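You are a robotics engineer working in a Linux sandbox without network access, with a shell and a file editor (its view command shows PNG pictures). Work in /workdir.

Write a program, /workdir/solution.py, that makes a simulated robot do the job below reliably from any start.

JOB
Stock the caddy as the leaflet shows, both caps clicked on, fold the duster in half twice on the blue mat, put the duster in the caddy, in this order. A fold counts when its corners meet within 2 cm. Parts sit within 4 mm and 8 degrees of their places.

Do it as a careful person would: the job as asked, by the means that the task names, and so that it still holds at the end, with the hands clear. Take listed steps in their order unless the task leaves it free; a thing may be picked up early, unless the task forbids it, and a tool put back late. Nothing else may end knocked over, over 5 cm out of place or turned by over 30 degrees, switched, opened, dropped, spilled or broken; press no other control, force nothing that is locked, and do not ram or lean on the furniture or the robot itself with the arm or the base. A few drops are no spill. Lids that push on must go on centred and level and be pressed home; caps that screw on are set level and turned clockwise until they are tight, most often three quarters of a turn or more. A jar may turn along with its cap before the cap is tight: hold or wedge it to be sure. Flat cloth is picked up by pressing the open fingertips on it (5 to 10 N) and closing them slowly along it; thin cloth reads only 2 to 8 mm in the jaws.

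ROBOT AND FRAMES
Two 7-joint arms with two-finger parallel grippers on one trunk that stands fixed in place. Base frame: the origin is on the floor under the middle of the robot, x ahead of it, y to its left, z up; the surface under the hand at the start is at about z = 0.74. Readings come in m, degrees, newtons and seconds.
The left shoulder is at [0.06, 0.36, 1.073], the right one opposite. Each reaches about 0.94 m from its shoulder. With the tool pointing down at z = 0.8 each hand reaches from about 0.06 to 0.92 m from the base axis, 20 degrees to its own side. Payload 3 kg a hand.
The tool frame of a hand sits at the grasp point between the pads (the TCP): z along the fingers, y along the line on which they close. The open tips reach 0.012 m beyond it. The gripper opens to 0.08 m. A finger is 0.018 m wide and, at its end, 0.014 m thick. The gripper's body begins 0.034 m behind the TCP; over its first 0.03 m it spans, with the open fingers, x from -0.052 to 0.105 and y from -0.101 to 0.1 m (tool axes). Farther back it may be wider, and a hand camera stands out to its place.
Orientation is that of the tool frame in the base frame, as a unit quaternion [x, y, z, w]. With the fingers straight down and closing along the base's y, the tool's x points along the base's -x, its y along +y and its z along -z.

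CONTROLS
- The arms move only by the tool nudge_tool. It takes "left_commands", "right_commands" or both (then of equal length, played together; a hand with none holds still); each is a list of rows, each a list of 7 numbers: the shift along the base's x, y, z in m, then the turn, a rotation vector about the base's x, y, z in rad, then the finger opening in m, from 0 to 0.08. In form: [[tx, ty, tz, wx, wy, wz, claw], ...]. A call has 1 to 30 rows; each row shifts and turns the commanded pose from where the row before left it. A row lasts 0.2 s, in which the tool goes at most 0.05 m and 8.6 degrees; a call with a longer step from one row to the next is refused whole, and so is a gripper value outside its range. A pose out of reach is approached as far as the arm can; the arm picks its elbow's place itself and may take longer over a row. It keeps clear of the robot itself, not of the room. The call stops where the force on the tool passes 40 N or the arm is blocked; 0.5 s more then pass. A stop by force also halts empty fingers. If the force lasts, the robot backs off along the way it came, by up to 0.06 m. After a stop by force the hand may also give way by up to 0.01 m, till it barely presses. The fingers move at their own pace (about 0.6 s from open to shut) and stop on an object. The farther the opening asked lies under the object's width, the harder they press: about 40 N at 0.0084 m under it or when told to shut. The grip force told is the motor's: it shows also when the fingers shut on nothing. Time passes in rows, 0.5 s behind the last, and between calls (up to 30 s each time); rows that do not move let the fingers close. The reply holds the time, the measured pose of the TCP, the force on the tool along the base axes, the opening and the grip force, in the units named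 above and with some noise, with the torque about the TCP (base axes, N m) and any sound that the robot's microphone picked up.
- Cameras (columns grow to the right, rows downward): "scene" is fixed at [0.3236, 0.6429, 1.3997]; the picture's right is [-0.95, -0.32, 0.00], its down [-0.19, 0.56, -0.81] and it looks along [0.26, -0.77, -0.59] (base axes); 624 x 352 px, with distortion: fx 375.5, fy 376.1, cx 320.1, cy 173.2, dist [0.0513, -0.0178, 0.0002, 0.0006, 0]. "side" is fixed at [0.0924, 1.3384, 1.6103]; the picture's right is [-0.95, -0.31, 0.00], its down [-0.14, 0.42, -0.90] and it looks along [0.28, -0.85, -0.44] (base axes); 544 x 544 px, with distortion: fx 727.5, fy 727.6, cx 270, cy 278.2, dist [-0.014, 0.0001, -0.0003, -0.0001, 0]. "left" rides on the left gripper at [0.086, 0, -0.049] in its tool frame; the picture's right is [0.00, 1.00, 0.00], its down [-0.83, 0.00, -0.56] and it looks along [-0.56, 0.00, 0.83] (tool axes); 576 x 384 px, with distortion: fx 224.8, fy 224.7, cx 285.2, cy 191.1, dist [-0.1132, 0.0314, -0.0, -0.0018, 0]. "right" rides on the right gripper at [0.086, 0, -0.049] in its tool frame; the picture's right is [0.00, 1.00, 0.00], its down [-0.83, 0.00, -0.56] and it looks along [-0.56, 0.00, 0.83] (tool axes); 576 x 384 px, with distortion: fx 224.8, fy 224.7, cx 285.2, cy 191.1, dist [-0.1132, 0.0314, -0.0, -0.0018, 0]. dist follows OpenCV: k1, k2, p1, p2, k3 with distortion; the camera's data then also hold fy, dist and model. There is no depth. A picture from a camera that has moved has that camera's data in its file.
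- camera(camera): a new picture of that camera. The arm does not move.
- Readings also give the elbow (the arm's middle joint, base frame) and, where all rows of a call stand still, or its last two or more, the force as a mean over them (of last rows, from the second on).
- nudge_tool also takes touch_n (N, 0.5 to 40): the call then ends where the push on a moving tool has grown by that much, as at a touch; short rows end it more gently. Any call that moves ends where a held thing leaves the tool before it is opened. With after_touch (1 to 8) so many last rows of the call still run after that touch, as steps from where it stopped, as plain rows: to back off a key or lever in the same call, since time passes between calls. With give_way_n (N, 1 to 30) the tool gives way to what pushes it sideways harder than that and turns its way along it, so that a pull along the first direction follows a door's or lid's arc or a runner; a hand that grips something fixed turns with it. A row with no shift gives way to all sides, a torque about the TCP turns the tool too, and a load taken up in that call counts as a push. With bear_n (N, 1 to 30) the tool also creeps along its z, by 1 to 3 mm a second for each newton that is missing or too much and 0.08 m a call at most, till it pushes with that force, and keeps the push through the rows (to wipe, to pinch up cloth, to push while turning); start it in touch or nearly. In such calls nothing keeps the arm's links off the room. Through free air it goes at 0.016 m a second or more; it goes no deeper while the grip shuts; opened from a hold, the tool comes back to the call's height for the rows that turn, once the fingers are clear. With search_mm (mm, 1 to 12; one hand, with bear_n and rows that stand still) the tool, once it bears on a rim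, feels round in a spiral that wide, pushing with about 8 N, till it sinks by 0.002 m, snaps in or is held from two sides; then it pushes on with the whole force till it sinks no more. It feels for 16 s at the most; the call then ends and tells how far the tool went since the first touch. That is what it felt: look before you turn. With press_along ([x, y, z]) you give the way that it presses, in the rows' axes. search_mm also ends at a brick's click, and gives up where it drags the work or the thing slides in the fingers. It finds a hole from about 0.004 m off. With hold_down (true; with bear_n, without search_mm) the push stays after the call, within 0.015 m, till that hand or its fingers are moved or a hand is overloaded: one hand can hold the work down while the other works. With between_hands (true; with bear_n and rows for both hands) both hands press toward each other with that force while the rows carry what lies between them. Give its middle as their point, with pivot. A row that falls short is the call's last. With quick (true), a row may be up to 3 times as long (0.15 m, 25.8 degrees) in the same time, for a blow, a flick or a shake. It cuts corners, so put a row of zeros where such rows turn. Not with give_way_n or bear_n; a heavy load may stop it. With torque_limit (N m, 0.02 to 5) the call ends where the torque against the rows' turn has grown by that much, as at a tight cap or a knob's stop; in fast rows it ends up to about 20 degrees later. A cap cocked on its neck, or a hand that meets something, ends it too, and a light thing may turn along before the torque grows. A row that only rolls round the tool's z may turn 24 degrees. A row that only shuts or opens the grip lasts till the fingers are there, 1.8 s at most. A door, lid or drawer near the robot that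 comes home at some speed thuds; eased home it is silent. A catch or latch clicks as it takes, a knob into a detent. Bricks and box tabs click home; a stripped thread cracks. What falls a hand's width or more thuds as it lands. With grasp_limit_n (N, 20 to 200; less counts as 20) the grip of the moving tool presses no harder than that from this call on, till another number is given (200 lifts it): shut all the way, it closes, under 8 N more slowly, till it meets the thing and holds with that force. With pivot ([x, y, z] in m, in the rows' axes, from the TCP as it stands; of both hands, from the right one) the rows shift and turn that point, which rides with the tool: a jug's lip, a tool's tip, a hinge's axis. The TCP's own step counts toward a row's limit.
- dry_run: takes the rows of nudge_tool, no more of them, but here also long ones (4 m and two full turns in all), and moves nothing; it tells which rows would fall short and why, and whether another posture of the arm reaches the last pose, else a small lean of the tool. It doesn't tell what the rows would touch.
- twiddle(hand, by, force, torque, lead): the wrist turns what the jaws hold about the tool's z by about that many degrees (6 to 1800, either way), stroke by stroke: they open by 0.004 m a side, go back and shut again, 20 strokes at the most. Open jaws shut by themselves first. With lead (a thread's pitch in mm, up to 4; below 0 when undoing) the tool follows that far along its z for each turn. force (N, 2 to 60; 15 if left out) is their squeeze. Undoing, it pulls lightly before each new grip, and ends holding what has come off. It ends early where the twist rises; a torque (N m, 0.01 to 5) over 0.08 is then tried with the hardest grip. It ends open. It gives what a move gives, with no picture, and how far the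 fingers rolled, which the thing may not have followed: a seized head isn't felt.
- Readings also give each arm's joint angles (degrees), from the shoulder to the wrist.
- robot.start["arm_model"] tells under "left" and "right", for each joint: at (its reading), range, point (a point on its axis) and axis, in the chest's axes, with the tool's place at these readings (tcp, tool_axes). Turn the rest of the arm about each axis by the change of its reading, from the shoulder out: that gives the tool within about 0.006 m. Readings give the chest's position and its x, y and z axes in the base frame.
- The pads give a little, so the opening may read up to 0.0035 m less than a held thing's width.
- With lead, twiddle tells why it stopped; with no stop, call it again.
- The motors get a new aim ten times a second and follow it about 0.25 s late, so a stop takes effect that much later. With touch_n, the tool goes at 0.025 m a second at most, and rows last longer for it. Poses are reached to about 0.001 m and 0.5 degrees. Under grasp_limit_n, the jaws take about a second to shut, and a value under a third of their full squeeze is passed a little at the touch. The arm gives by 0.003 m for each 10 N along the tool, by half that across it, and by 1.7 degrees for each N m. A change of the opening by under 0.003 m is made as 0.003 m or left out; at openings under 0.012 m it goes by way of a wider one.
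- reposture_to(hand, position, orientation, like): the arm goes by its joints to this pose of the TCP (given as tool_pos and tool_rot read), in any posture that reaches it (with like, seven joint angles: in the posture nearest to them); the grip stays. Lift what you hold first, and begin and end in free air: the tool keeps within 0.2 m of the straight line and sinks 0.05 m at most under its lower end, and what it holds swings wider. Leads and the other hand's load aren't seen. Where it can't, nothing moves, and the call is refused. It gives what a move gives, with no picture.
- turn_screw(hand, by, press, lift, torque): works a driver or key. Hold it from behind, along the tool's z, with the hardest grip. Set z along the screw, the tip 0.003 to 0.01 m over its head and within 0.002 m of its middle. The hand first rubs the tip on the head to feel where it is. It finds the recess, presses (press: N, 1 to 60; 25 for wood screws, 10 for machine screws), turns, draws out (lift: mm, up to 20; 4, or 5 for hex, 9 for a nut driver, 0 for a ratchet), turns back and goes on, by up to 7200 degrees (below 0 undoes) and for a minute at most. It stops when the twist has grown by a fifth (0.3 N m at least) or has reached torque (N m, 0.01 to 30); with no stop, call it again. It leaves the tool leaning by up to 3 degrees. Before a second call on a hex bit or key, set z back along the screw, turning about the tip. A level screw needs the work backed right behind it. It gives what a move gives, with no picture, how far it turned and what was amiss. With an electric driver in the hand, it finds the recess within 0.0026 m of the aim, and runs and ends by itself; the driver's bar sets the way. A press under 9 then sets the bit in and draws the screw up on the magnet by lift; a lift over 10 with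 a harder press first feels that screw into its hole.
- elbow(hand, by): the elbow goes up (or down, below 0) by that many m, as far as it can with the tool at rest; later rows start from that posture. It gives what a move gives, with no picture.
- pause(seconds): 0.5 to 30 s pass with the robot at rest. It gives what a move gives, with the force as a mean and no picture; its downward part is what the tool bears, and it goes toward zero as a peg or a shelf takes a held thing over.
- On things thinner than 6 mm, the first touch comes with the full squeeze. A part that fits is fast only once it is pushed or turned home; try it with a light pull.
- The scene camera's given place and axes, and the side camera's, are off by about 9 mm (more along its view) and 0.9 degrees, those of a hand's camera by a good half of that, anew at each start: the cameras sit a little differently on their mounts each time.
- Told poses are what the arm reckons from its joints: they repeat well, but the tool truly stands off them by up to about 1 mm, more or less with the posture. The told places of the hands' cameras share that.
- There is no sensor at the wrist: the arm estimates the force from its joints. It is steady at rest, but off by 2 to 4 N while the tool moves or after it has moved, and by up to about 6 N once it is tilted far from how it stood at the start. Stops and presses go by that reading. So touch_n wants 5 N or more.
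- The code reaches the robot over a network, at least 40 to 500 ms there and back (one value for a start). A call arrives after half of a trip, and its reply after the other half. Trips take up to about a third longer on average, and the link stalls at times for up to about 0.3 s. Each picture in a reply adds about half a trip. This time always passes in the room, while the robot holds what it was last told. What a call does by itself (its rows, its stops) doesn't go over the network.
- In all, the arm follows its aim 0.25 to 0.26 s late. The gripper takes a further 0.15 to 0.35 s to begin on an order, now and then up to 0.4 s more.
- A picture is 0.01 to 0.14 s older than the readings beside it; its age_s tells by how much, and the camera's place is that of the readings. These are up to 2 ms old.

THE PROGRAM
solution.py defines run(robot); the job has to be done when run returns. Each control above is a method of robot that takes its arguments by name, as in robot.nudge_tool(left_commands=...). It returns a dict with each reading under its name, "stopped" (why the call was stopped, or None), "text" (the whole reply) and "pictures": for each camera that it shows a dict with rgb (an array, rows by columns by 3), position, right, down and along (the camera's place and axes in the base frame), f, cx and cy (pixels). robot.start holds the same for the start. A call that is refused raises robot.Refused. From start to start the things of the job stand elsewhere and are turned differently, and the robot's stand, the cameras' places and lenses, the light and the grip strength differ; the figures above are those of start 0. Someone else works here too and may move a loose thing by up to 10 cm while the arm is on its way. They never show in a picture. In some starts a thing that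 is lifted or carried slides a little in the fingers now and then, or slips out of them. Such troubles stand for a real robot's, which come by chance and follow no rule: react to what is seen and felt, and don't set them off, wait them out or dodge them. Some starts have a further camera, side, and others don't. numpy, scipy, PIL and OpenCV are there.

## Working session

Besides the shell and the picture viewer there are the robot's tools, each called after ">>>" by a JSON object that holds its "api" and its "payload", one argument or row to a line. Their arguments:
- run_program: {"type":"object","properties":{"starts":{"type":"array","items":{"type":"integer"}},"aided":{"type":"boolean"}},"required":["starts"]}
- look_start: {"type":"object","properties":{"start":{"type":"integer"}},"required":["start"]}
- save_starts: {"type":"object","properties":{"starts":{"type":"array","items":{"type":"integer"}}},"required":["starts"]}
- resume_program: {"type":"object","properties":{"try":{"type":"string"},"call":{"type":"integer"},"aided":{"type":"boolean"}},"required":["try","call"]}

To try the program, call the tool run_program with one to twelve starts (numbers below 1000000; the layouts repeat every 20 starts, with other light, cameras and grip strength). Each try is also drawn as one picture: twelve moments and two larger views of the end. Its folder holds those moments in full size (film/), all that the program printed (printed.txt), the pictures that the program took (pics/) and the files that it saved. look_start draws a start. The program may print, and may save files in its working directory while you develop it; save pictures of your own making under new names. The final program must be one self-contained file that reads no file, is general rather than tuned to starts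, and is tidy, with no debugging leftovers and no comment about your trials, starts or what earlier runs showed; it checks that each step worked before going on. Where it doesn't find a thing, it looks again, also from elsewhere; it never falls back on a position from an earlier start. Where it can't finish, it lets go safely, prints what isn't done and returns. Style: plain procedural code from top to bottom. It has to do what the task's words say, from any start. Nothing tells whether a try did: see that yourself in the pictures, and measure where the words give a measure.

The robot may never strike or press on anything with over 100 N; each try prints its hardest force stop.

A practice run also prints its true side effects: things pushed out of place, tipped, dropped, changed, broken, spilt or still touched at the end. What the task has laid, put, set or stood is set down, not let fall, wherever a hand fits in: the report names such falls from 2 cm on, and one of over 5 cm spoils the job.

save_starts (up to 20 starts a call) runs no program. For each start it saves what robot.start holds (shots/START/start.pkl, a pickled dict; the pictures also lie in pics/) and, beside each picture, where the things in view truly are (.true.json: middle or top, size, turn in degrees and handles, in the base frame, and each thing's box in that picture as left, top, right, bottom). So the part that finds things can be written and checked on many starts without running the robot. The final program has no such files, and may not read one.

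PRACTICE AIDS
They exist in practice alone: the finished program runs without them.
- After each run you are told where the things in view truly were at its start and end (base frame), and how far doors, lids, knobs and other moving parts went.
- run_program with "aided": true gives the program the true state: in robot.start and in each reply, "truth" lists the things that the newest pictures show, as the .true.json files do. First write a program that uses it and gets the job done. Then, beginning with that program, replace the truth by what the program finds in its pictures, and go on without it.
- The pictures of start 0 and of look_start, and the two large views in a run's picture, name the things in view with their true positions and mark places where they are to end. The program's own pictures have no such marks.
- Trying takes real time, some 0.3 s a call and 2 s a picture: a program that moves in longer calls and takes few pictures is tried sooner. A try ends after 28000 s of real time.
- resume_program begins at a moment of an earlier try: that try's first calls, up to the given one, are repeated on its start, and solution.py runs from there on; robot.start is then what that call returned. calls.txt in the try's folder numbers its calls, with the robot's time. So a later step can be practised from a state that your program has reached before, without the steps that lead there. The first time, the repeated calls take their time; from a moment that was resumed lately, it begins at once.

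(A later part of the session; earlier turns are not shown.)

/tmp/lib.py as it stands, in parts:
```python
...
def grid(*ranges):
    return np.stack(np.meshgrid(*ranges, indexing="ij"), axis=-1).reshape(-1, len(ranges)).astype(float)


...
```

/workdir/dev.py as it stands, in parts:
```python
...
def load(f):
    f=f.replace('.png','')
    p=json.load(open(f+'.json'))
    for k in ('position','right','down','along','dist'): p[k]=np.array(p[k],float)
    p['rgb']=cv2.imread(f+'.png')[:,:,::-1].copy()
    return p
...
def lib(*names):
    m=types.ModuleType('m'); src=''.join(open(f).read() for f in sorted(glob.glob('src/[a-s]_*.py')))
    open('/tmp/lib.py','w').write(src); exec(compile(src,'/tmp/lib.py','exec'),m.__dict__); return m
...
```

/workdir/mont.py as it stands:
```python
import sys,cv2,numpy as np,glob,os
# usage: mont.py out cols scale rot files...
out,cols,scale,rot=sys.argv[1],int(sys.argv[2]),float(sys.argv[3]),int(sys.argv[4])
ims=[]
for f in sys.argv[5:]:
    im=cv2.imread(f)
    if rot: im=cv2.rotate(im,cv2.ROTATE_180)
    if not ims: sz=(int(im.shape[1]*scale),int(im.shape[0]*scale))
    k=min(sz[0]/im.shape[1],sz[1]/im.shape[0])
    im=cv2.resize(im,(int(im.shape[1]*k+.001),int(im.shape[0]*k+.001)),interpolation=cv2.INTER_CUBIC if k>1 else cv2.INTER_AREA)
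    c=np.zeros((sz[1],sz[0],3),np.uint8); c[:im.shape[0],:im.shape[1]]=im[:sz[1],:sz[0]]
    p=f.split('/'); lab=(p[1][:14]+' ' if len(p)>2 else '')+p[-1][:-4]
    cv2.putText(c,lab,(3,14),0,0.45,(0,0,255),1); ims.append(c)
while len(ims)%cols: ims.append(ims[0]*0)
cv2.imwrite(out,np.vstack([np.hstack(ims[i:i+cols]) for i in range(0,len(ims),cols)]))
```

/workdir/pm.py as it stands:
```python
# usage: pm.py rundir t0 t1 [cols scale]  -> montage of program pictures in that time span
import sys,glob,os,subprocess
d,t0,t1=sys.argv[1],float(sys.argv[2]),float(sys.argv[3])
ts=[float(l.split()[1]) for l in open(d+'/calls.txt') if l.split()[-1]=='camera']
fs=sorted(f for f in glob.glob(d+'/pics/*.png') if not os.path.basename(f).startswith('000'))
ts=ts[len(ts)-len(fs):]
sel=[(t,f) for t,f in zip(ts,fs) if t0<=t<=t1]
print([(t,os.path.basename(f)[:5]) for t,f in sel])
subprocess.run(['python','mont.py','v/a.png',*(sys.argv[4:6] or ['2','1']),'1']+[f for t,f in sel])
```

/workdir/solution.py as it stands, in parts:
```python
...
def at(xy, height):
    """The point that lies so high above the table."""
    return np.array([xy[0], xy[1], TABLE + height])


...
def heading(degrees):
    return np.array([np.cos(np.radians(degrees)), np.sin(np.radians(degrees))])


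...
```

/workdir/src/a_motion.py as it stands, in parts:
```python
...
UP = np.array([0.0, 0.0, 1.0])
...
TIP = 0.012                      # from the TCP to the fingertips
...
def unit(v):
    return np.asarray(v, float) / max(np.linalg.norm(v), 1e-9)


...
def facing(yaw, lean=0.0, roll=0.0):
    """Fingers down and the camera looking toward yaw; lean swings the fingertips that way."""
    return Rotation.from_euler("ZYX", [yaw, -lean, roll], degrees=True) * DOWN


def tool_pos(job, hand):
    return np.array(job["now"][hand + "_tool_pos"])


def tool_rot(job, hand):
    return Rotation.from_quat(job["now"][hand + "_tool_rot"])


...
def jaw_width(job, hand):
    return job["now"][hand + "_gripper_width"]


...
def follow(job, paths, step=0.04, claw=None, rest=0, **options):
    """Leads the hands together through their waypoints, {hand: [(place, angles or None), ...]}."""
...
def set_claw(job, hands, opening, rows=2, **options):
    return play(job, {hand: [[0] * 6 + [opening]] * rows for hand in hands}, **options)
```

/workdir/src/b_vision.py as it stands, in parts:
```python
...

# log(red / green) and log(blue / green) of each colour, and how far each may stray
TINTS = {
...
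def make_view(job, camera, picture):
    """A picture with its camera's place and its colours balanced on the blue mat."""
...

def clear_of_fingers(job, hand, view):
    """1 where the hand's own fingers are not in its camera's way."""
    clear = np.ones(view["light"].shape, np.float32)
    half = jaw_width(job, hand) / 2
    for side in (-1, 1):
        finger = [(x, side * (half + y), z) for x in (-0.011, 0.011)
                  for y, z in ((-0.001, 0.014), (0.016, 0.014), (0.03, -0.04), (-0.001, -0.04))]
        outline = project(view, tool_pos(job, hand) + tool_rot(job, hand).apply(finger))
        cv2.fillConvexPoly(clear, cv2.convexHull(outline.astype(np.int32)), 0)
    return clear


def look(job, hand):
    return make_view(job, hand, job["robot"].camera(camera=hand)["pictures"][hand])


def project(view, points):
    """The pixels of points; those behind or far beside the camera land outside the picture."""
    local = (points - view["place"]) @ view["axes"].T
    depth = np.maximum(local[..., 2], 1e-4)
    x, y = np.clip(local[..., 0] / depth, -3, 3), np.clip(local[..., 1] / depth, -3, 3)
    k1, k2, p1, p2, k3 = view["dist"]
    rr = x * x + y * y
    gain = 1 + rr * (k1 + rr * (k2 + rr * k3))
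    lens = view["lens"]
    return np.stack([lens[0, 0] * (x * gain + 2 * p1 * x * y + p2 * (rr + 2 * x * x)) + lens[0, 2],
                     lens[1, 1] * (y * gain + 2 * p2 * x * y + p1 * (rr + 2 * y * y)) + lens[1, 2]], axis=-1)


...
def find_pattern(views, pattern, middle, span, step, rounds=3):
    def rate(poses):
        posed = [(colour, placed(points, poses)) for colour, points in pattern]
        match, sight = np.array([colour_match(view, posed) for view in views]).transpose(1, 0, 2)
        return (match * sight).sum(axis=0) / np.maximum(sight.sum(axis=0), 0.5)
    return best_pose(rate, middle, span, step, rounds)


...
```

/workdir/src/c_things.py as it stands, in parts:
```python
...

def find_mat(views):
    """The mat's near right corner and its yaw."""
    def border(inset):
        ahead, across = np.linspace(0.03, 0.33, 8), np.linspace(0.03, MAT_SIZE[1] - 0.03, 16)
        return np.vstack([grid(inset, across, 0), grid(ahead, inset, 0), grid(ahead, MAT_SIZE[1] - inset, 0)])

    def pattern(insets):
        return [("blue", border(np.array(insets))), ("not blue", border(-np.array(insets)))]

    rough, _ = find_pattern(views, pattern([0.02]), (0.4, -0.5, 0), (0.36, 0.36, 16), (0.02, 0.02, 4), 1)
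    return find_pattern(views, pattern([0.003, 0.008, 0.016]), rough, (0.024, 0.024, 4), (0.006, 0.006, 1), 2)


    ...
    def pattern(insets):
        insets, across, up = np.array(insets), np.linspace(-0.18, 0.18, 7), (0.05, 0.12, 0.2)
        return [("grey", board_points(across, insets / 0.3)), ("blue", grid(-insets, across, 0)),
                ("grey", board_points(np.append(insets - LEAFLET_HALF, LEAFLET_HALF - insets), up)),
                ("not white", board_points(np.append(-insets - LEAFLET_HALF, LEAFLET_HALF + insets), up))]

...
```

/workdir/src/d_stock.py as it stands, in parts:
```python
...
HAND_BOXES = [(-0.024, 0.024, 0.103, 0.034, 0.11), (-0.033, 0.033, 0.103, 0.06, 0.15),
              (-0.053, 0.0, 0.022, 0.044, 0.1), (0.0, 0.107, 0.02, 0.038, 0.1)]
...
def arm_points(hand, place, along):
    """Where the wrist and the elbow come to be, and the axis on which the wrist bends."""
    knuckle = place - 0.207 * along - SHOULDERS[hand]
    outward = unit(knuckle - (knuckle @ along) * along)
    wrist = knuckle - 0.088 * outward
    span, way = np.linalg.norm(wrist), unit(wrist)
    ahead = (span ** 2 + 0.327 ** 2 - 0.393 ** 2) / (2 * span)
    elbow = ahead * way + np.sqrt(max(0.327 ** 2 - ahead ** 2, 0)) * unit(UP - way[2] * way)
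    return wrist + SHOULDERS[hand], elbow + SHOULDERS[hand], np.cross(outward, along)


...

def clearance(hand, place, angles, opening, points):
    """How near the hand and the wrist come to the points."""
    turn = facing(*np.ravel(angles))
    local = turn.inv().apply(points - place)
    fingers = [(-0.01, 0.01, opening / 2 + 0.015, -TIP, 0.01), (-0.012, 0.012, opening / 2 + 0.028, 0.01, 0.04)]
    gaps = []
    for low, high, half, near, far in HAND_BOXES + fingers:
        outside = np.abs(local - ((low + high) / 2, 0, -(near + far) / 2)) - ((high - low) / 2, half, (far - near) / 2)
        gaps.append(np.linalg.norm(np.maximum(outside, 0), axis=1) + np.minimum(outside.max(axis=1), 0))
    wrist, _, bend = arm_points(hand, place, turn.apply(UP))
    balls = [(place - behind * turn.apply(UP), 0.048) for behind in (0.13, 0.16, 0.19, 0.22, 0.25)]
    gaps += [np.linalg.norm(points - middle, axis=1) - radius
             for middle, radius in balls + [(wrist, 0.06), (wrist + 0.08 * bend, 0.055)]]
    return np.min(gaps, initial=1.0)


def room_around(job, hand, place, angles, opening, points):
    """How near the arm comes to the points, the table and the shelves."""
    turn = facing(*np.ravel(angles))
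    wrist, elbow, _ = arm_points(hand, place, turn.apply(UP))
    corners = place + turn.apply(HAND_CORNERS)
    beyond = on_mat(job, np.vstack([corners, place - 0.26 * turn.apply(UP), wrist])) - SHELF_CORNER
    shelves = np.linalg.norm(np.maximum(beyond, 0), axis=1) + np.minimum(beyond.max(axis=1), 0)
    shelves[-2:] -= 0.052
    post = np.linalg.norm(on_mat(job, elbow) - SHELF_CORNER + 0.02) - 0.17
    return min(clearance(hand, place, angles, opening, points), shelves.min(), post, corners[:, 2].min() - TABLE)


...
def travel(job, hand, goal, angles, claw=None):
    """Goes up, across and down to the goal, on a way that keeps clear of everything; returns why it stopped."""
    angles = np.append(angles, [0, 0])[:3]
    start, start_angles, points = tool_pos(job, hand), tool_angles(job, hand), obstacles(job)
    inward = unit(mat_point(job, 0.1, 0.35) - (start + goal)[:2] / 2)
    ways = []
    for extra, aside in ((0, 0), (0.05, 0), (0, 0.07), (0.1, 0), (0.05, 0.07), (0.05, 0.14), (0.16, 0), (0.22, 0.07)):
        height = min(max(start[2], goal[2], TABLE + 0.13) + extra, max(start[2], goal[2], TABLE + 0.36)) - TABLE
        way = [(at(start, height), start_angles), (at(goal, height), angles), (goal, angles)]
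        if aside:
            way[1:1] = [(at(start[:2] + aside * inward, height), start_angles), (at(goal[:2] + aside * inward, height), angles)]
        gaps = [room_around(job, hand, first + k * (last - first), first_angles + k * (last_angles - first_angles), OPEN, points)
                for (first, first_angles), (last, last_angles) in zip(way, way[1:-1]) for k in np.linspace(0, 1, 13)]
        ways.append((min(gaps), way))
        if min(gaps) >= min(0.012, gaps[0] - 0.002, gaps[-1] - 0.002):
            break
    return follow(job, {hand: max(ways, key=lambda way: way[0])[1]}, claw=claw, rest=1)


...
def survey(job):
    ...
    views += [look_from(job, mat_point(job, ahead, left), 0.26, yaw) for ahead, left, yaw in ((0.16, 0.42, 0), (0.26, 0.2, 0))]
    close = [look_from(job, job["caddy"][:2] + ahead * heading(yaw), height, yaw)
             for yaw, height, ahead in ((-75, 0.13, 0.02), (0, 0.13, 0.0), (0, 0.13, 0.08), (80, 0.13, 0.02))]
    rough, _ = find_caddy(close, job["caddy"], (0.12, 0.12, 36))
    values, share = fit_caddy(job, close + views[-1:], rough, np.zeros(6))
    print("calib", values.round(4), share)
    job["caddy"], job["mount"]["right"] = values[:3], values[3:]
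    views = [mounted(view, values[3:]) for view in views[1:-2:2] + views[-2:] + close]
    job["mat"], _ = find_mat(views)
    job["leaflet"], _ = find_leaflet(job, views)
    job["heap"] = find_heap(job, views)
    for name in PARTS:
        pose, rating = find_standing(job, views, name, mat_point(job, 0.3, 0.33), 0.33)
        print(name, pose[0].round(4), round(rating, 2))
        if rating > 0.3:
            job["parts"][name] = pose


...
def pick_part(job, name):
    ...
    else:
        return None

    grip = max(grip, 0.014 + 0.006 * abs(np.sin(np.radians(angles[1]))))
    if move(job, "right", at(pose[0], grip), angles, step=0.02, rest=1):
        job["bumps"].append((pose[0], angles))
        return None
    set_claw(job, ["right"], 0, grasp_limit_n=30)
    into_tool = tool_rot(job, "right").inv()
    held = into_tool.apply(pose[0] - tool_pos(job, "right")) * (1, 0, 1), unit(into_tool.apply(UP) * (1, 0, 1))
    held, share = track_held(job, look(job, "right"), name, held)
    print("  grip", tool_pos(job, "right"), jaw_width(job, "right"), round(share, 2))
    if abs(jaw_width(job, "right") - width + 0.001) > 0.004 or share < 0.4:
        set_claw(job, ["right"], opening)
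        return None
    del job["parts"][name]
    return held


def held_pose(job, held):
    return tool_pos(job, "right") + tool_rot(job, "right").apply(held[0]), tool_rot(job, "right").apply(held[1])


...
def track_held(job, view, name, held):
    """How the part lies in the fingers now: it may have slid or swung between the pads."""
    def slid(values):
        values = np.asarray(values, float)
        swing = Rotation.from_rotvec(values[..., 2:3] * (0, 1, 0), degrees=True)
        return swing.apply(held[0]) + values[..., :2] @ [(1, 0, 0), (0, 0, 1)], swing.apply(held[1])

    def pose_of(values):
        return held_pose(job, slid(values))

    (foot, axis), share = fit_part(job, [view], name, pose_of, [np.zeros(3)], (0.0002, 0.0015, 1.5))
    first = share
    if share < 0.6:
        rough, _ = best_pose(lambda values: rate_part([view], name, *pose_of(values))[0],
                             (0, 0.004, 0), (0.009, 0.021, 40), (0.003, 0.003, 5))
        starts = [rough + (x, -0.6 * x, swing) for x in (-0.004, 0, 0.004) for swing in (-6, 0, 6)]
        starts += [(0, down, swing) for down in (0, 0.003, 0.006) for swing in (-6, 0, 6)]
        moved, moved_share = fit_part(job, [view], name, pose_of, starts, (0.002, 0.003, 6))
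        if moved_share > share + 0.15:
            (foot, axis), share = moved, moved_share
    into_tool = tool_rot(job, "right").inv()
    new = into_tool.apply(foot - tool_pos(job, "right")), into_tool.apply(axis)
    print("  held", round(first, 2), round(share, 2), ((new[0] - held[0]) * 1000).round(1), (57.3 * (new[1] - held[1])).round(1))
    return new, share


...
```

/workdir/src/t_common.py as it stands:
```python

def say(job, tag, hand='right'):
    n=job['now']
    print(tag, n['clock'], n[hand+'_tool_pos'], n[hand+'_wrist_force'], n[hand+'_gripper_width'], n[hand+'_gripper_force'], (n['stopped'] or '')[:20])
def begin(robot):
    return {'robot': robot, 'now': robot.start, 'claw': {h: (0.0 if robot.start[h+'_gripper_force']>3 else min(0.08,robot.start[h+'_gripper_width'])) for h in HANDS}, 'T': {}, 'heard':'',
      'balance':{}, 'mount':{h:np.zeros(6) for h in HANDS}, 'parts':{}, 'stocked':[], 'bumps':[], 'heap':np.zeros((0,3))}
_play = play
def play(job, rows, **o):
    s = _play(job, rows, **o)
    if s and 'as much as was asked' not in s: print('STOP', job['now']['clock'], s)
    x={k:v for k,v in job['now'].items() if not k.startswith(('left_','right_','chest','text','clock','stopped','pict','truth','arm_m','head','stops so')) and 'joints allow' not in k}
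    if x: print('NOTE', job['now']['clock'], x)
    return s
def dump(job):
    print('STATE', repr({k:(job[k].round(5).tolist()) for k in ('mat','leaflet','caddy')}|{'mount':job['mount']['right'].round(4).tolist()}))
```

>>> {"api": "resume_program", "payload": {
  "try": "012_start31",
  "call": 20,
  "aided": true
}}

```text
start 31: the program ran to its end; ended at 57 s after 7 calls; force stops 0; side effects: none; picture: runs/013_start31/film.png
truly, at the start (base frame, m): screen spray middle [0.737, -0.382, 0.788], turned 149.0 degrees; swab tube middle [0.5, -0.222, 0.775], turned 146.0 degrees; dusting brush middle [0.561, -0.242, 0.777], turned -60.0 degrees; key cleaner middle [0.438, -0.23, 0.78], turned -52.0 degrees; spray cap middle [0.357, -0.205, 0.753], turned 171.0 degrees; tube cap middle [0.45, -0.145, 0.748], turned 136.0 degrees; duster middle [0.385, -0.012, 0.762], its own corners [[0.339, -0.019, 0.741], [0.392, -0.098, 0.741], [0.33, -0.057, 0.783], [0.477, 0.069, 0.743]], 19% lying open; blue mat top [0.547, -0.157, 0.74], turned -90.0 degrees; caddy top [0.342, -0.386, 0.744], turned -90.0 degrees; caddy middle [0.374, -0.386, 0.752], turned -90.0 degrees; postal box lid flap middle [0.402, 0.3, 0.741], turned to 0.0 degrees (shut 90.0, open 0.0); caddy leaflet middle [0.746, -0.123, 0.873], turned -90.0 degrees; keyboard middle [0.09, -0.708, 1.044], turned -180.0 degrees
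truly, at the end (base frame, m): screen spray middle [0.737, -0.382, 0.788], turned 149.0 degrees; swab tube middle [0.5, -0.222, 0.775], turned 146.0 degrees; dusting brush middle [0.561, -0.242, 0.777], turned -60.0 degrees; key cleaner middle [0.438, -0.23, 0.78], turned -52.0 degrees; spray cap middle [0.357, -0.205, 0.753], turned 171.0 degrees; tube cap middle [0.45, -0.145, 0.748], turned 136.0 degrees; duster middle [0.385, -0.012, 0.762], its own corners [[0.339, -0.019, 0.741], [0.392, -0.098, 0.741], [0.33, -0.057, 0.783], [0.477, 0.069, 0.743]], 19% lying open; blue mat top [0.547, -0.157, 0.74], turned -90.0 degrees; caddy top [0.342, -0.386, 0.744], turned -90.0 degrees; caddy leaflet middle [0.746, -0.123, 0.873], turned -90.0 degrees; caddy middle [0.374, -0.386, 0.752], turned -90.0 degrees; postal box lid flap middle [0.402, 0.3, 0.741], turned to 0.0 degrees (shut 90.0, open 0.0); postal box lid middle [0.402, 0.397, 0.741], turned to 0.0 degrees (shut 90.0, open 0.0); postal box left lid wing middle [0.514, 0.394, 0.741], turned to 0.0 degrees (shut 90.0, open 0.0); postal box right lid wing middle [0.29, 0.394, 0.741], turned to 0.0 degrees (shut 90.0, open 0.0); postal box back wall middle [0.402, 0.499, 0.741], turned to -0.0 degrees (shut 90.0, open 0.0)
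truly, parts that move: postal box lid flap turns from 90 (shut) to 0 (open) degrees: 0 at the start, 0 to 0 on the way, 0 at the end; postal box lid turns from 90 (shut) to 0 (open) degrees: 0 at the start, 0 to 0 on the way, 0 at the end; postal box left lid wing turns from 90 (shut) to 0 (open) degrees: 0 at the start, 0 to 0 on the way, 0 at the end; postal box right lid wing turns from 90 (shut) to 0 (open) degrees: 0 at the start, 0 to 0 on the way, 0 at the end; postal box back wall turns from 90 (shut) to 0 (open) degrees: -0 at the start, -0 to -0 on the way, -0 at the end; postal box left back ear turns from 90 (shut) to 0 (open) degrees: 0 at the start, 0 to 0 on the way, 0 at the end
start 41.6 [0.7364, -0.3839, 0.871] [-26.0, 39.4, 25.5, 96.7, -8.0, 47.8, -88.2] [0.3079, -0.4409, 1.2701]
re 43.1 [0.7359, -0.3842, 0.8708] [-9.4, 36.5, 6.3, 96.7, 8.2, 48.0, -97.8] [0.3122, -0.3931, 1.2779]
['stopped', 'text', 'clock', 'chest position', 'chest axes', 'stops so far', 'truth', 'pictures']
down 44.9 [0.7371, -0.3834, 0.8038] [-9.4, 43.7, 6.6, 95.4, 7.7, 42.1, -98.3] [0.335, -0.396, 1.245]
up 46.7 [0.7358, -0.3839, 0.9406] [-10.7, 30.4, 7.7, 95.8, 7.8, 54.7, -96.6] [0.288, -0.3919, 1.3041]
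m 49.5 [0.4659, -0.32, 0.9389] [-1.0, -11.2, 6.9, 153.3, 2.0, 38.2, -26.2] [0.079, -0.3498, 1.3991]
m 51.9 [0.2198, -0.2303, 0.9407] [18.8, -33.0, 22.7, 167.3, 10.2, 74.1, -9.8] [-0.053, -0.365, 1.379]
m 54.4 [0.4664, -0.3198, 0.9398] [-0.6, 3.3, 11.5, 133.4, -13.4, 71.6, -17.6] [0.1588, -0.3449, 1.3839]
m 56.7 [0.6008, -0.2695, 0.94] [-1.0, 10.3, 10.6, 126.4, -2.6, 43.6, -5.5] [0.197, -0.347, 1.369]
```

```bash
cd /workdir; python - <<'E'
import re,glob,numpy as np
for f in sorted(glob.glob('runs/0[01][829]_*/printed.txt')):
    t=open(f).read(); out=[]
    for n in ['screen spray','spray cap','swab tube','tube cap','dusting brush','key cleaner']:
        a=re.search('^'+n+r' \[(.*?)\]',t,re.M); b=re.findall('^hover '+n+r' \[.*?\] \[(.*?)\]',t,re.M)
        if a and b: out.append(round(1000*np.linalg.norm(np.array(a[1].split(),float)-np.array(b[-1].split(),float))))
    print(f[5:18],out,re.findall(r'held (\S+) ',t))
E
python - <<'E'
s=open('/workdir/src/d_stock.py').read()
old=s[s.index("    into_tool = tool_rot(job, \"right\").inv()\n    held = into_tool"):s.index("def held_pose")]
new='''    print("  grip", tool_pos(job, "right"), jaw_width(job, "right"))
    if abs(jaw_width(job, "right") - width + 0.001) > 0.004:
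        set_claw(job, ["right"], opening)
        return None
    del job["parts"][name]
    into_tool = tool_rot(job, "right").inv()
    return into_tool.apply(pose[0] - tool_pos(job, "right")) * (1, 0, 1), unit(into_tool.apply(UP) * (1, 0, 1))


'''
s=s.replace(old,new)
s=s.replace('''    return follow(job, {hand: max(ways, key=lambda way: way[0])[1]}, claw=claw, rest=1)
''','''    return follow(job, {hand: max(ways, key=lambda way: way[0])[1]}, claw=claw, rest=1) or tuck_elbow(job, hand)
''')
s=s.replace('job["mat"], _ = find_mat(views)','job["mat"], _ = find_mat(views, job["mat"])')
s=s.replace("        if rating > 0.3:\n","        if rating > 0.2:\n")
s=s.replace('''swing.apply(held[0]) + values[..., :2] @ [(1, 0, 0), (0, 0, 1)]''','''swing.apply(held[0]) + values[..., :3]''').replace("values[..., 2:3] * (0, 1, 0)","values[..., 3:] * (0, 1, 0)")
s=s.replace("[np.zeros(3)], (0.0002, 0.0015, 1.5))","[np.zeros(4)], (0.0002, 0.0003, 0.0015, 1.5))")
s=s.replace("(0, 0.004, 0), (0.009, 0.021, 40), (0.003, 0.003, 5))","(0, 0, 0.004, 0), (0.009, 0, 0.021, 40), (0.003, 1, 0.003, 5))")
s=s.replace("rough + (x, -0.6 * x, swing)","rough + (x, 0, -0.6 * x, swing)").replace("[(0, down, swing)","[(0, 0, down, swing)").replace("starts, (0.002, 0.003, 6))","starts, (0.002, 0.0003, 0.003, 6))")
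open('/workdir/src/d_stock.py','w').write(s)

s=open('/workdir/src/c_things.py').read()
s=s.replace("def find_mat(views):","def find_mat(views, rough=None):")
s=s.replace("    rough, _ = find_pattern(views, pattern([0.02]), (0.4, -0.5, 0)","    if rough is None:\n        rough, _ = find_pattern(views, pattern([0.02]), (0.4, -0.5, 0)")
open('/workdir/src/c_things.py','w').write(s)

s=open('/workdir/src/a_motion.py').read()
s+='''

def tuck_elbow(job, hand):
    """Brings the elbow back in where it has swung outward; the tool stays."""
    outward = 1 if hand == "right" else -1
    joints = np.array(job["now"][hand + "_joint angles"], float)
    if outward * joints[2] < 9:
        return None
    joints[[0, 2]] += (joints[2] + 12 * outward) * np.array([1, -1])
    try:
        job["now"] = job["robot"].reposture_to(hand=hand, position=tool_pos(job, hand).tolist(),
                                               orientation=tool_rot(job, hand).as_quat().tolist(), like=joints.tolist())
    except job["robot"].Refused:
        return None
    return job["now"]["stopped"]
'''
open('/workdir/src/a_motion.py','w').write(s)

s=open('/workdir/src/b_vision.py').read()
s=s.replace('''def look(job, hand):
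    return make_view(job, hand, job["robot"].camera(camera=hand)["pictures"][hand])
''','''def camera_rot(picture):
    return Rotation.from_matrix(np.array([picture["right"], picture["down"], picture["along"]], float).T)


def look(job, hand):
    """A new view of the hand's camera, whose place also tells where the tool has come to rest."""
    start = job["robot"].start
    first, picture = start["pictures"][hand], job["robot"].camera(camera=hand)["pictures"][hand]
    turn = camera_rot(picture) * camera_rot(first).inv()
    job["now"] = {**job["now"],
                  hand + "_tool_pos": picture["position"] + turn.apply(np.subtract(start[hand + "_tool_pos"], first["position"])),
                  hand + "_tool_rot": (turn * Rotation.from_quat(start[hand + "_tool_rot"])).as_quat()}
    return make_view(job, hand, picture)
''')
open('/workdir/src/b_vision.py','w').write(s)
E
python - <<'E'
import pickle,numpy as np
from scipy.spatial.transform import Rotation as R
np.set_printoptions(precision=5,suppress=True)
o=[]
for s in range(20):
  n=pickle.load(open(f'/workdir/shots/{s}/start.pkl','rb'))
  for h in ('left','right'):
    p=n['pictures'][h]; T=R.from_quat(n[h+'_tool_rot']); C=R.from_matrix(np.array([p['right'],p['down'],p['along']]).T)
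    o.append([*T.inv().apply(np.subtract(p['position'],n[h+'_tool_pos'])),*(T.inv()*C).as_euler('ZYX',degrees=True)])
o=np.array(o);print(o.mean(0),o.std(0)); print(o[::2][:,[0,1,2,5]].round(4).tolist())
E
```

```text
002_start0/pr [] []
008_start0/pr [1, 1, 1, 2, 1, 0] ['0.84', '0.55', '0.45', 'from', '0.65', '0.74', '0.65']
009_start10/p [1, 1, 0, 1, 1, 1] ['0.82', '1.0', '0.44', 'from', '0.95', '0.69', '0.95']
009_start11/p [1] []
009_start2/pr [0, 1, 0, 0, 0, 0] ['0.79', '1.0', '0.78', '0.85', '1.0', '0.98', '0.8', '0.74', '0.86']
009_start4/pr [0, 2, 1, 406, 0, 0] ['0.79', '1.0', '0.95', '0.67', '0.94', '0.96']
012_start113/ [0, 0, 1, 0, 1, 0] ['0.54', '0.83', '1.0', '0.9', '0.49', '0.92', '0.9', '1.0', '1.0', '1.0', '0.67', '0.67']
012_start129/ [0, 0, 1, 1, 0, 1] ['0.84', '0.66', '0.95', '1.0', '0.98', '0.67', '0.95', '0.9', '0.43', '0.32', '0.98', '1.0']
012_start22/p [0, 1, 0, 71, 0, 0] ['0.71', '0.74', '0.95', '1.0', '0.98', '0.97', '0.1', '1.0', '1.0', '0.91', '0.71', '0.8', '0.98']
012_start31/p [1] []
012_start44/p [0, 2, 0, 2, 0, 0] ['0.8', '0.74', '1.0', '1.0', '1.0', '0.52', '0.95', '0.67', '0.83', '1.0', '0.96', '0.69', 'from']
012_start58/p [2, 1, 1, 1] ['0.57', '0.65', '0.86', '0.85', '0.61', '0.72', '0.35', '0.5', '0.48', '0.32', '0.5']
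012_start65/p [] []
012_start94/p [2, 1, 0, 0, 1, 1] ['0.47', '0.72', '1.0', '1.0', '0.89', '0.96', '1.0', '0.9', '1.0', '1.0', '0.48', '0.39']
[  0.08599   0.00003  -0.04868  89.99743  -0.00918 -34.22874] [0.00027 0.00031 0.00028 0.05656 0.04955 0.05834]
[[0.0855, -0.0002, -0.0488, -34.2081], [0.0858, 0.0004, -0.0485, -34.2574], [0.0862, 0.0004, -0.0488, -34.2256], [0.086, 0.0, -0.0486, -34.2255], [0.0855, 0.0, -0.0478, -34.2161], [0.086, -0.0002, -0.0484, -34.2034], [0.0861, 0.0, -0.0483, -34.3114], [0.0856, 0.0001, -0.0486, -34.1954], [0.0861, 0.0002, -0.0484, -34.2137], [0.086, 0.0001, -0.0485, -34.3607], [0.0864, -0.0001, -0.0483, -34.2542], [0.0863, 0.0, -0.0483, -34.2081], [0.086, 0.0001, -0.0488, -34.2161], [0.0858, -0.0001, -0.0485, -34.2114], [0.0858, 0.0, -0.0487, -34.1302], [0.0862, -0.0001, -0.0487, -34.3193], [0.0857, -0.0004, -0.0483, -34.1781], [0.0863, -0.0002, -0.0487, -34.2335], [0.0856, 0.0003, -0.0485, -34.1509], [0.0858, 0.0001, -0.0483, -34.1922]]
```

```bash
cd /workdir; grep -A3 "tube cap" runs/012_start22/printed.txt | cut -c1-120 | sed -n '1,1p;12,40p'; python - <<'E'
s=open('/workdir/src/b_vision.py').read()
s=s.replace(s[s.index("def camera_rot"):s.index("def project")],'''def look(job, hand):
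    """A new view of the hand's camera, whose place also tells where the tool has come to rest."""
    view = job["robot"].camera(camera=hand)["pictures"][hand]
    turn = Rotation.from_matrix(np.array([view["right"], view["down"], view["along"]], float).T) * CAMERA_TURN.inv()
    job["now"] = {**job["now"], hand + "_tool_pos": view["position"] - turn.apply(CAMERA_PLACE), hand + "_tool_rot": turn.as_quat()}
    return make_view(job, hand, view)


'''.replace('view = job','picture = job').replace('view["','picture["').replace('hand, view)','hand, picture)'))
s=s.replace('''# log(red / green)''','''CAMERA_PLACE = np.array([0.086, 0.0, -0.0487])   # of a hand's camera, in the tool frame
CAMERA_TURN = Rotation.from_euler("ZYX", [90, 0, -34.23], degrees=True)

# log(red / green)''')
open('/workdir/src/b_vision.py','w').write(s)
E
```

```text
tube cap [ 0.6817 -0.1659  0.74  ] 0.55
  seated spray cap [ 0.8 -0.9  0. ] 1.0
hover swab tube [ 9. 10.] [ 0.8577 -0.4429  0.74  ] 0.95
  held 0.98 0.98 [-0.3  0.  -0.1] [ 0.2 -0.  -0. ]
--
hover tube cap [47.  0.] [ 0.6817 -0.1658  0.74  ] 0.79
  held 0.1 0.1 [ 0.  -0.   1.5] [ 0.1  0.  -0. ]
  grip [ 0.6822 -0.1662  0.754 ] 0.0 0.1
  moved? tube cap [ 0.615  -0.1895  0.74  ] 0.8
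hover tube cap [47.  0.] [ 0.615  -0.1895  0.74  ] 0.81
hover tube cap [70.  0.] [ 0.6152 -0.1899  0.74  ] 0.63
  held 1.0 1.0 [-0.3  0.  -0.3] [ 1.5 -0.   0. ]
  grip [ 0.615  -0.1901  0.7544] 0.0262 1.0
  held 1.0 1.0 [-0.  -0.  -0.3] [0. 0. 0.]
--
  seated tube cap [ 0.4 -0.   0. ] 0.82
hover dusting brush [54.  0.] [ 0.7896 -0.1502  0.74  ] 0.94
  held 0.91 0.91 [ 0.3 -0.   0. ] [-0.5  0.   0. ]
  grip [ 0.7896 -0.1496  0.7837] 0.019 0.91
```

```bash
cd /workdir; cat src/t_cloth.py; tail -3 runs/007_start3/calls.txt; ls runs/007_start3/pics runs/006_start3/pics | grep png | tr '\n' ' '
```

```text
def run(robot):
    job = begin(robot); T = job['T']
    set_claw(job,['left'],0,grasp_limit_n=60); say(job,'limit','left')
    move(job,'right',[0.45,-0.42,1.0],0)
    for yaw in (0,-90,-150,90):
        move(job,'left',at((0.6,0.0),0.42),yaw)
        follow(job,{'left':[(at((0.6,-0.17),0.41),yaw)]},step=0.03,rest=3)
        follow(job,{'left':[(at((0.6,-0.17),0.37),yaw),(at((0.6,0.17),0.03),yaw)]},step=0.03)
        move(job,'right',[0.6,-0.10,0.98],(90,-10)); truth(job)
        move(job,'right',[0.45,-0.42,1.0],0)
        truth(job,'scene')
150 295.0 s camera
151 298.7 s nudge_tool
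152 298.9 s camera
135_right.png 139_left.png 145_left.png 149_right.png 150_scene.png 151_left.png 154_scene.png 156_right.png 157_right.png 159_scene.png 165_right.png 167_scene.png 173_right.png 175_scene.png 181_right.png 183_scene.png 
```

```bash
cd /workdir; python mont.py v/a.png 2 1 1 runs/007_start3/pics/{157,165,173,181}_right.png
```

```text
(no output)
```

View /workdir/v/a.png

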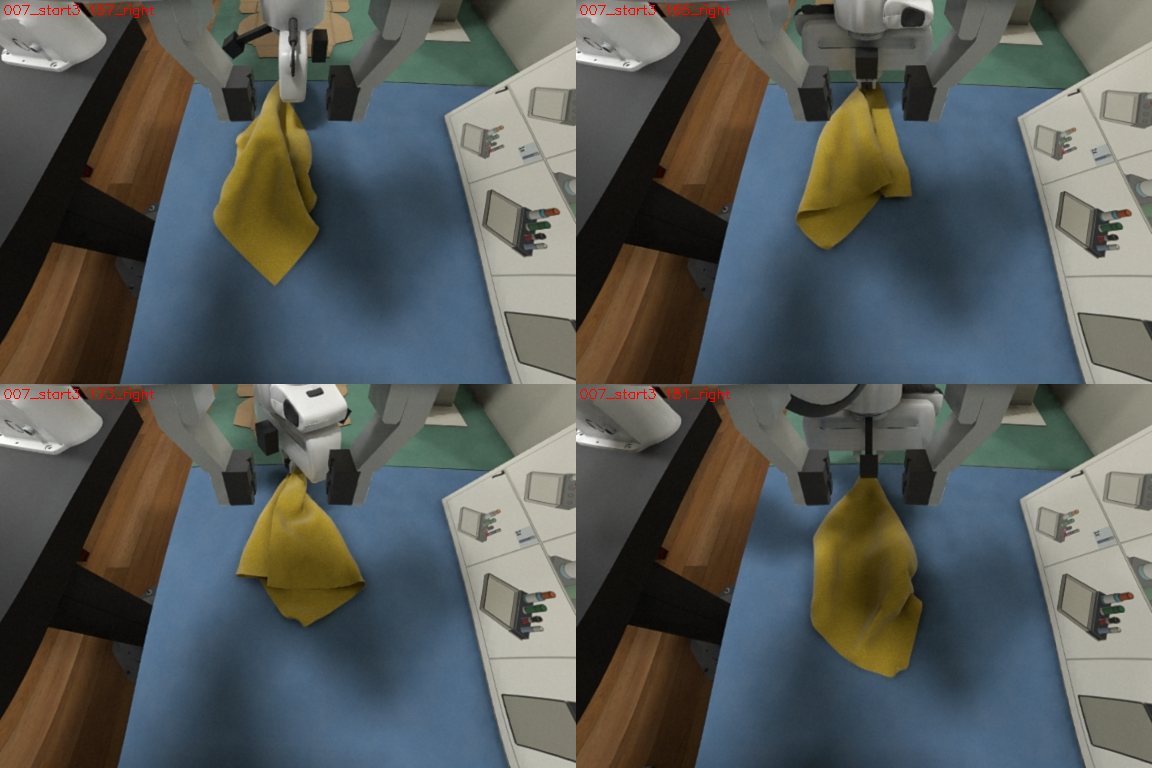

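```bash
cd /workdir; cat > src/t_elbow.py <<'E'

def run(robot):
    job = begin(robot)
    c=np.array([0.5,-0.03])
    for th,ar,al in ((90,(90,0),(-90,0)),(90,(90,15),(-90,15)),(90,(0,0),(0,0)),(90,(45,0),(-45,0)),(50,(50,0),(-130,0)),(50,(50,15),(-130,15)),(130,(130,0),(-50,0)),(130,(130,15),(-50,15)),(170,(170,15),(-10,15)),(10,(10,15),(-170,15)),(10,(10,0),(10,0))):
        d=heading(th)
        _play=globals()['_play']
        follow(job,{'right':[(at(c-0.17*d,0.2),ar)],'left':[(at(c+0.17*d,0.2),al)]})
        s=follow(job,{'right':[(at(c-0.02*d,0.2),ar)],'left':[(at(c+0.02*d,0.2),al)]},step=0.006)
        print('GAP',th,ar,al,np.linalg.norm(tool_pos(job,'left')-tool_pos(job,'right')).round(3),tool_pos(job,'right'),tool_pos(job,'left'))
        follow(job,{'right':[(at(c-0.17*d,0.2),ar)],'left':[(at(c+0.17*d,0.2),al)]})
    print(' '*2500)
E
cat src/a_*.py src/t_common.py src/t_elbow.py > solution.py
```

```text
(no output)
```

>>> {"api": "run_program", "payload": {
  "starts": [0],
  "aided": true
}}

```text
start 0: the program ran to its end; ended at 104 s after 33 calls; force stops 7, the hardest at 56 N; side effects: none; picture: runs/014_start0/film.png
truly, at the start (base frame, m): screen spray middle [0.549, -0.174, 0.788], turned -157.0 degrees; swab tube middle [0.684, -0.127, 0.775], turned -128.0 degrees; dusting brush middle [0.543, -0.12, 0.777], turned 13.0 degrees; key cleaner middle [0.614, -0.233, 0.78], turned -129.0 degrees; spray cap middle [0.63, -0.159, 0.753], turned -90.0 degrees; tube cap middle [0.448, -0.2, 0.748], turned 142.0 degrees; duster middle [0.535, -0.015, 0.761], its own corners [[0.499, -0.024, 0.741], [0.554, -0.106, 0.741], [0.501, -0.079, 0.779], [0.604, 0.065, 0.741]], 18% lying open; blue mat top [0.747,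 -0.157, 0.74], turned -90.0 degrees; caddy top [0.542, -0.386, 0.744], turned -90.0 degrees; caddy middle [0.574, -0.386, 0.752], turned -90.0 degrees; keyboard middle [0.29, -0.708, 1.044], turned -180.0 degrees
truly, at the end (base frame, m): screen spray middle [0.549, -0.174, 0.788], turned -157.0 degrees; swab tube middle [0.684, -0.127, 0.775], turned -128.0 degrees; dusting brush middle [0.543, -0.12, 0.777], turned 13.0 degrees; key cleaner middle [0.614, -0.233, 0.78], turned -129.0 degrees; spray cap middle [0.63, -0.159, 0.753], turned -90.0 degrees; tube cap middle [0.448, -0.2, 0.748], turned 142.0 degrees; duster middle [0.535, -0.015, 0.761], its own corners [[0.499, -0.024, 0.741], [0.554, -0.106, 0.741], [0.501, -0.079, 0.779], [0.604, 0.065, 0.741]], 18% lying open; blue mat top [0.747, -0.157, 0.74], turned -90.0 degrees; caddy top [0.542, -0.386, 0.744], turned -90.0 degrees; caddy leaflet middle [0.95, -0.094, 0.873], turned -87.0 degrees; postal box lid flap middle [0.602, 0.3, 0.741], turned to 0.0 degrees (shut 90.0, open 0.0); caddy middle [0.574, -0.386, 0.752], turned -90.0 degrees; postal box left lid wing middle [0.714, 0.394, 0.741], turned to 0.0 degrees (shut 90.0, open 0.0); postal box lid middle [0.602, 0.397, 0.741], turned to 0.0 degrees (shut 90.0, open 0.0)
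truly, parts that move: postal box lid flap turns from 90 (shut) to 0 (open) degrees: 0 at the start, 0 to 0 on the way, 0 at the end; postal box right lid wing turns from 90 (shut) to 0 (open) degrees: 0 at the start, 0 to 0 on the way, 0 at the end; postal box lid turns from 90 (shut) to 0 (open) degrees: 0 at the start, 0 to 0 on the way, 0 at the end; postal box left lid wing turns from 90 (shut) to 0 (open) degrees: 0 at the start, 0 to 0 on the way, 0 at the end; postal box right back ear turns from 90 (shut) to 0 (open) degrees: 0 at the start, 0 to 0 on the way, 0 at the end; postal box back wall turns from 90 (shut) to 0 (open) degrees: -0 at the start, -0 to -0 on the way, -0 at the end
```

```bash
cd /workdir; grep -v '^ *$' runs/014_start0/printed.txt | cut -c1-250
```

```text
STOP 10.0 stopped in row 22 (left hand): the arm was blocked (hand on the other arm); the commanded pose is now the measured one
GAP 90 (90, 0) (-90, 0) 0.104 [ 0.5001 -0.0829  0.9393] [0.4999 0.0214 0.9394]
STOP 18.7 stopped in row 25 (left hand): the force on the tool passed its limit at 42 N (the readings are from after the stop) (hand on the other arm); the commanded pose is now the measured one
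GAP 90 (90, 15) (-90, 15) 0.069 [ 0.504  -0.0643  0.9388] [0.5062 0.0047 0.9393]
STOP 30.9 stopped in row 16 (right hand): the force on the tool passed its limit at 53 N (the readings are from after the stop) (hand on the other arm); the commanded pose is now the measured one
GAP 90 (0, 0) (0, 0) 0.194 [ 0.5039 -0.1245  0.938 ] [0.5032 0.0697 0.9387]
STOP 38.2 stopped in row 20 (left hand): the force on the tool passed its limit at 48 N (the readings are from after the stop) (hand on the other arm); the commanded pose is now the measured one
GAP 90 (45, 0) (-45, 0) 0.153 [ 0.504  -0.1088  0.9375] [0.4996 0.0444 0.9382]
STOP 46.8 stopped in row 17 (left hand): the arm was blocked (arm near the other arm); the commanded pose is now the measured one
GAP 50 (50, 0) (-130, 0) 0.167 [ 0.4467 -0.0942  0.9392] [0.5537 0.0339 0.9412]
STOP 54.0 stopped in row 22 (left hand): the arm was blocked (arm near the other arm); the commanded pose is now the measured one
GAP 50 (50, 15) (-130, 15) 0.095 [ 0.4702 -0.0658  0.9395] [0.5312 0.0065 0.9403]
NOTE 63.6 {'right hand out of reach, approached as far as the arm can': 'row 22 (row 22: the arm would meet the other arm; short by 0.006 m and 0.0 degrees)'}
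GAP 130 (130, 0) (-50, 0) 0.105 [ 0.5376 -0.0736  0.939 ] [0.4696 0.006  0.9386]
STOP 72.6 stopped in row 26 (right hand): the force on the tool passed its limit at 46 N (the readings are from after the stop) (hand on the other arm); the commanded pose is now the measured one
GAP 130 (130, 15) (-50, 15) 0.074 [ 0.5266 -0.0618  0.9388] [ 0.4805 -0.0042  0.9394]
STOP 82.2 stopped in row 26 (right hand): the force on the tool passed its limit at 51 N (the readings are from after the stop) (hand on the other arm); the commanded pose is now the measured one
GAP 170 (170, 15) (-10, 15) 0.074 [ 0.538  -0.0425  0.9396] [ 0.4656 -0.0282  0.9389]
STOP 87.0 stopped in row 12 (left hand): the force on the tool passed its limit at 56 N (the readings are from after the stop) (hand on the other arm); the commanded pose is now the measured one
STOP 90.3 stopped in row 9 (right hand): the force on the tool passed its limit at 40 N (the readings are from after the stop) (hand on the other arm); the commanded pose is now the measured one
GAP 10 (10, 15) (-170, 15) 0.05 [ 0.493  -0.0545  0.9392] [ 0.5133 -0.0086  0.9389]
STOP 102.7 stopped in row 19 (left hand): the arm was blocked (hand on the other arm); the commanded pose is now the measured one
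GAP 10 (10, 0) (10, 0) 0.155 [ 0.4251 -0.04    0.9394] [ 0.5777 -0.0116  0.9382]
```

```bash
cd /workdir
python - <<'E'
s=open('/workdir/src/d_stock.py').read()
old=s[s.index("def clearance("):s.index("def room_around")]
new='''def wrist_balls(hand, place, along):
    """Balls (x, y, z, radius) that fill the wrist and the forearm."""
    wrist, elbow, bend = arm_points(hand, place, along)
    back = unit(elbow - wrist)
    return np.array([(*(place - behind * along), 0.048) for behind in (0.13, 0.16, 0.19, 0.22, 0.25)]
                    + [(*wrist, 0.06), (*(wrist + 0.08 * bend), 0.055), (*(wrist + 0.07 * bend + 0.1 * back), 0.045),
                       (*(wrist + 0.2 * back), 0.065)])


def arm_balls(hand, place, angles):
    """The whole hand and forearm as balls, for the other hand to keep clear of."""
    turn = facing(*np.ravel(angles))
    skin = np.vstack([grid(np.linspace(low, high, 3), np.linspace(-half, half, int(half / 0.015) + 1), (-near, -far))
                      for low, high, half, near, far in HAND_BOXES])
    return np.vstack([np.c_[place + turn.apply(skin), np.zeros(len(skin))], wrist_balls(hand, place, turn.apply(UP))])


def clearance(hand, place, angles, opening, points):
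    """How near the hand and the forearm come to points or balls."""
    turn = facing(*np.ravel(angles))
    local = turn.inv().apply(points[:, :3] - place)
    fingers = [(-0.01, 0.01, opening / 2 + 0.015, -TIP, 0.01), (-0.012, 0.012, opening / 2 + 0.028, 0.01, 0.04)]
    gaps = [np.linalg.norm(points[:, :3] - ball[:3], axis=1) - ball[3] for ball in wrist_balls(hand, place, turn.apply(UP))]
    for low, high, half, near, far in HAND_BOXES + fingers:
        outside = np.abs(local - ((low + high) / 2, 0, -(near + far) / 2)) - ((high - low) / 2, half, (far - near) / 2)
        gaps.append(np.linalg.norm(np.maximum(outside, 0), axis=1) + np.minimum(outside.max(axis=1), 0))
    return np.min(gaps - points[:, 3:].sum(axis=1), initial=1.0)


'''
s=s.replace(old,new)
open('/workdir/src/d_stock.py','w').write(s)
E
python - <<'E'
import os; os.chdir('/workdir')
from dev import *
S=lib(); c=np.array([.5,-.03])
for th,ar,al,g in ((90,(90,0),(-90,0),.104),(90,(90,15),(-90,15),.069),(90,(0,0),(0,0),.194),(90,(45,0),(-45,0),.153),(50,(50,0),(-130,0),.167),(50,(50,15),(-130,15),.095),(130,(130,0),(-50,0),.105),(130,(130,15),(-50,15),.074),(170,(170,15),(-10,15),.074),(10,(10,0),(10,0),.155)):
    d=S.heading(th)*g/2
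    print(th,ar,round(S.clearance('right',S.at(c-d,.2),ar,.03,S.arm_balls('left',S.at(c+d,.2),al)),3),round(S.clearance('left',S.at(c+d,.2),al,.03,S.arm_balls('right',S.at(c-d,.2),ar)),3))
E
```

```text
90 (90, 0) -0.0 -0.0
90 (90, 15) -0.0 -0.0
90 (0, 0) -0.012 -0.012
90 (45, 0) -0.019 -0.019
50 (50, 0) 0.061 0.061
50 (50, 15) 0.015 0.015
130 (130, 0) -0.026 -0.026
130 (130, 15) -0.0 -0.0
170 (170, 15) -0.031 -0.031
10 (10, 0) 0.0 0.002
```

```bash
cd /workdir; sed -i 's/np.cross(outward, along)/np.cross(along, outward)/' src/d_stock.py; python - <<'E'
from dev import *
S=lib(); c=np.array([.5,-.03])
for th,ar,al,g in ((90,(90,0),(-90,0),.104),(50,(50,0),(-130,0),.167),(50,(50,15),(-130,15),.095),(130,(130,0),(-50,0),.105),(130,(130,15),(-50,15),.074),(170,(170,15),(-10,15),.074),(10,(10,0),(10,0),.155)):
    d=S.heading(th)*g/2
    print(th,ar,round(S.clearance('right',S.at(c-d,.2),ar,.03,S.arm_balls('left',S.at(c+d,.2),al)),3))
E
ls runs/014_start0/film; python mont.py v/a.png 2 1 0 $(ls runs/014_start0/film/* | sed -n '2p;5,7p')
```

```text
90 (90, 0) -0.0
50 (50, 0) 0.008
50 (50, 15) 0.015
130 (130, 0) -0.0
130 (130, 15) -0.0
170 (170, 15) 0.0
10 (10, 0) -0.064
00_0s.png
01_10s.png
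02_19s.png
03_38s.png
04_47s.png
05_54s.png
06_64s.png
07_73s.png
08_82s.png
09_98s.png
10_103s.png
11_104s.png
```

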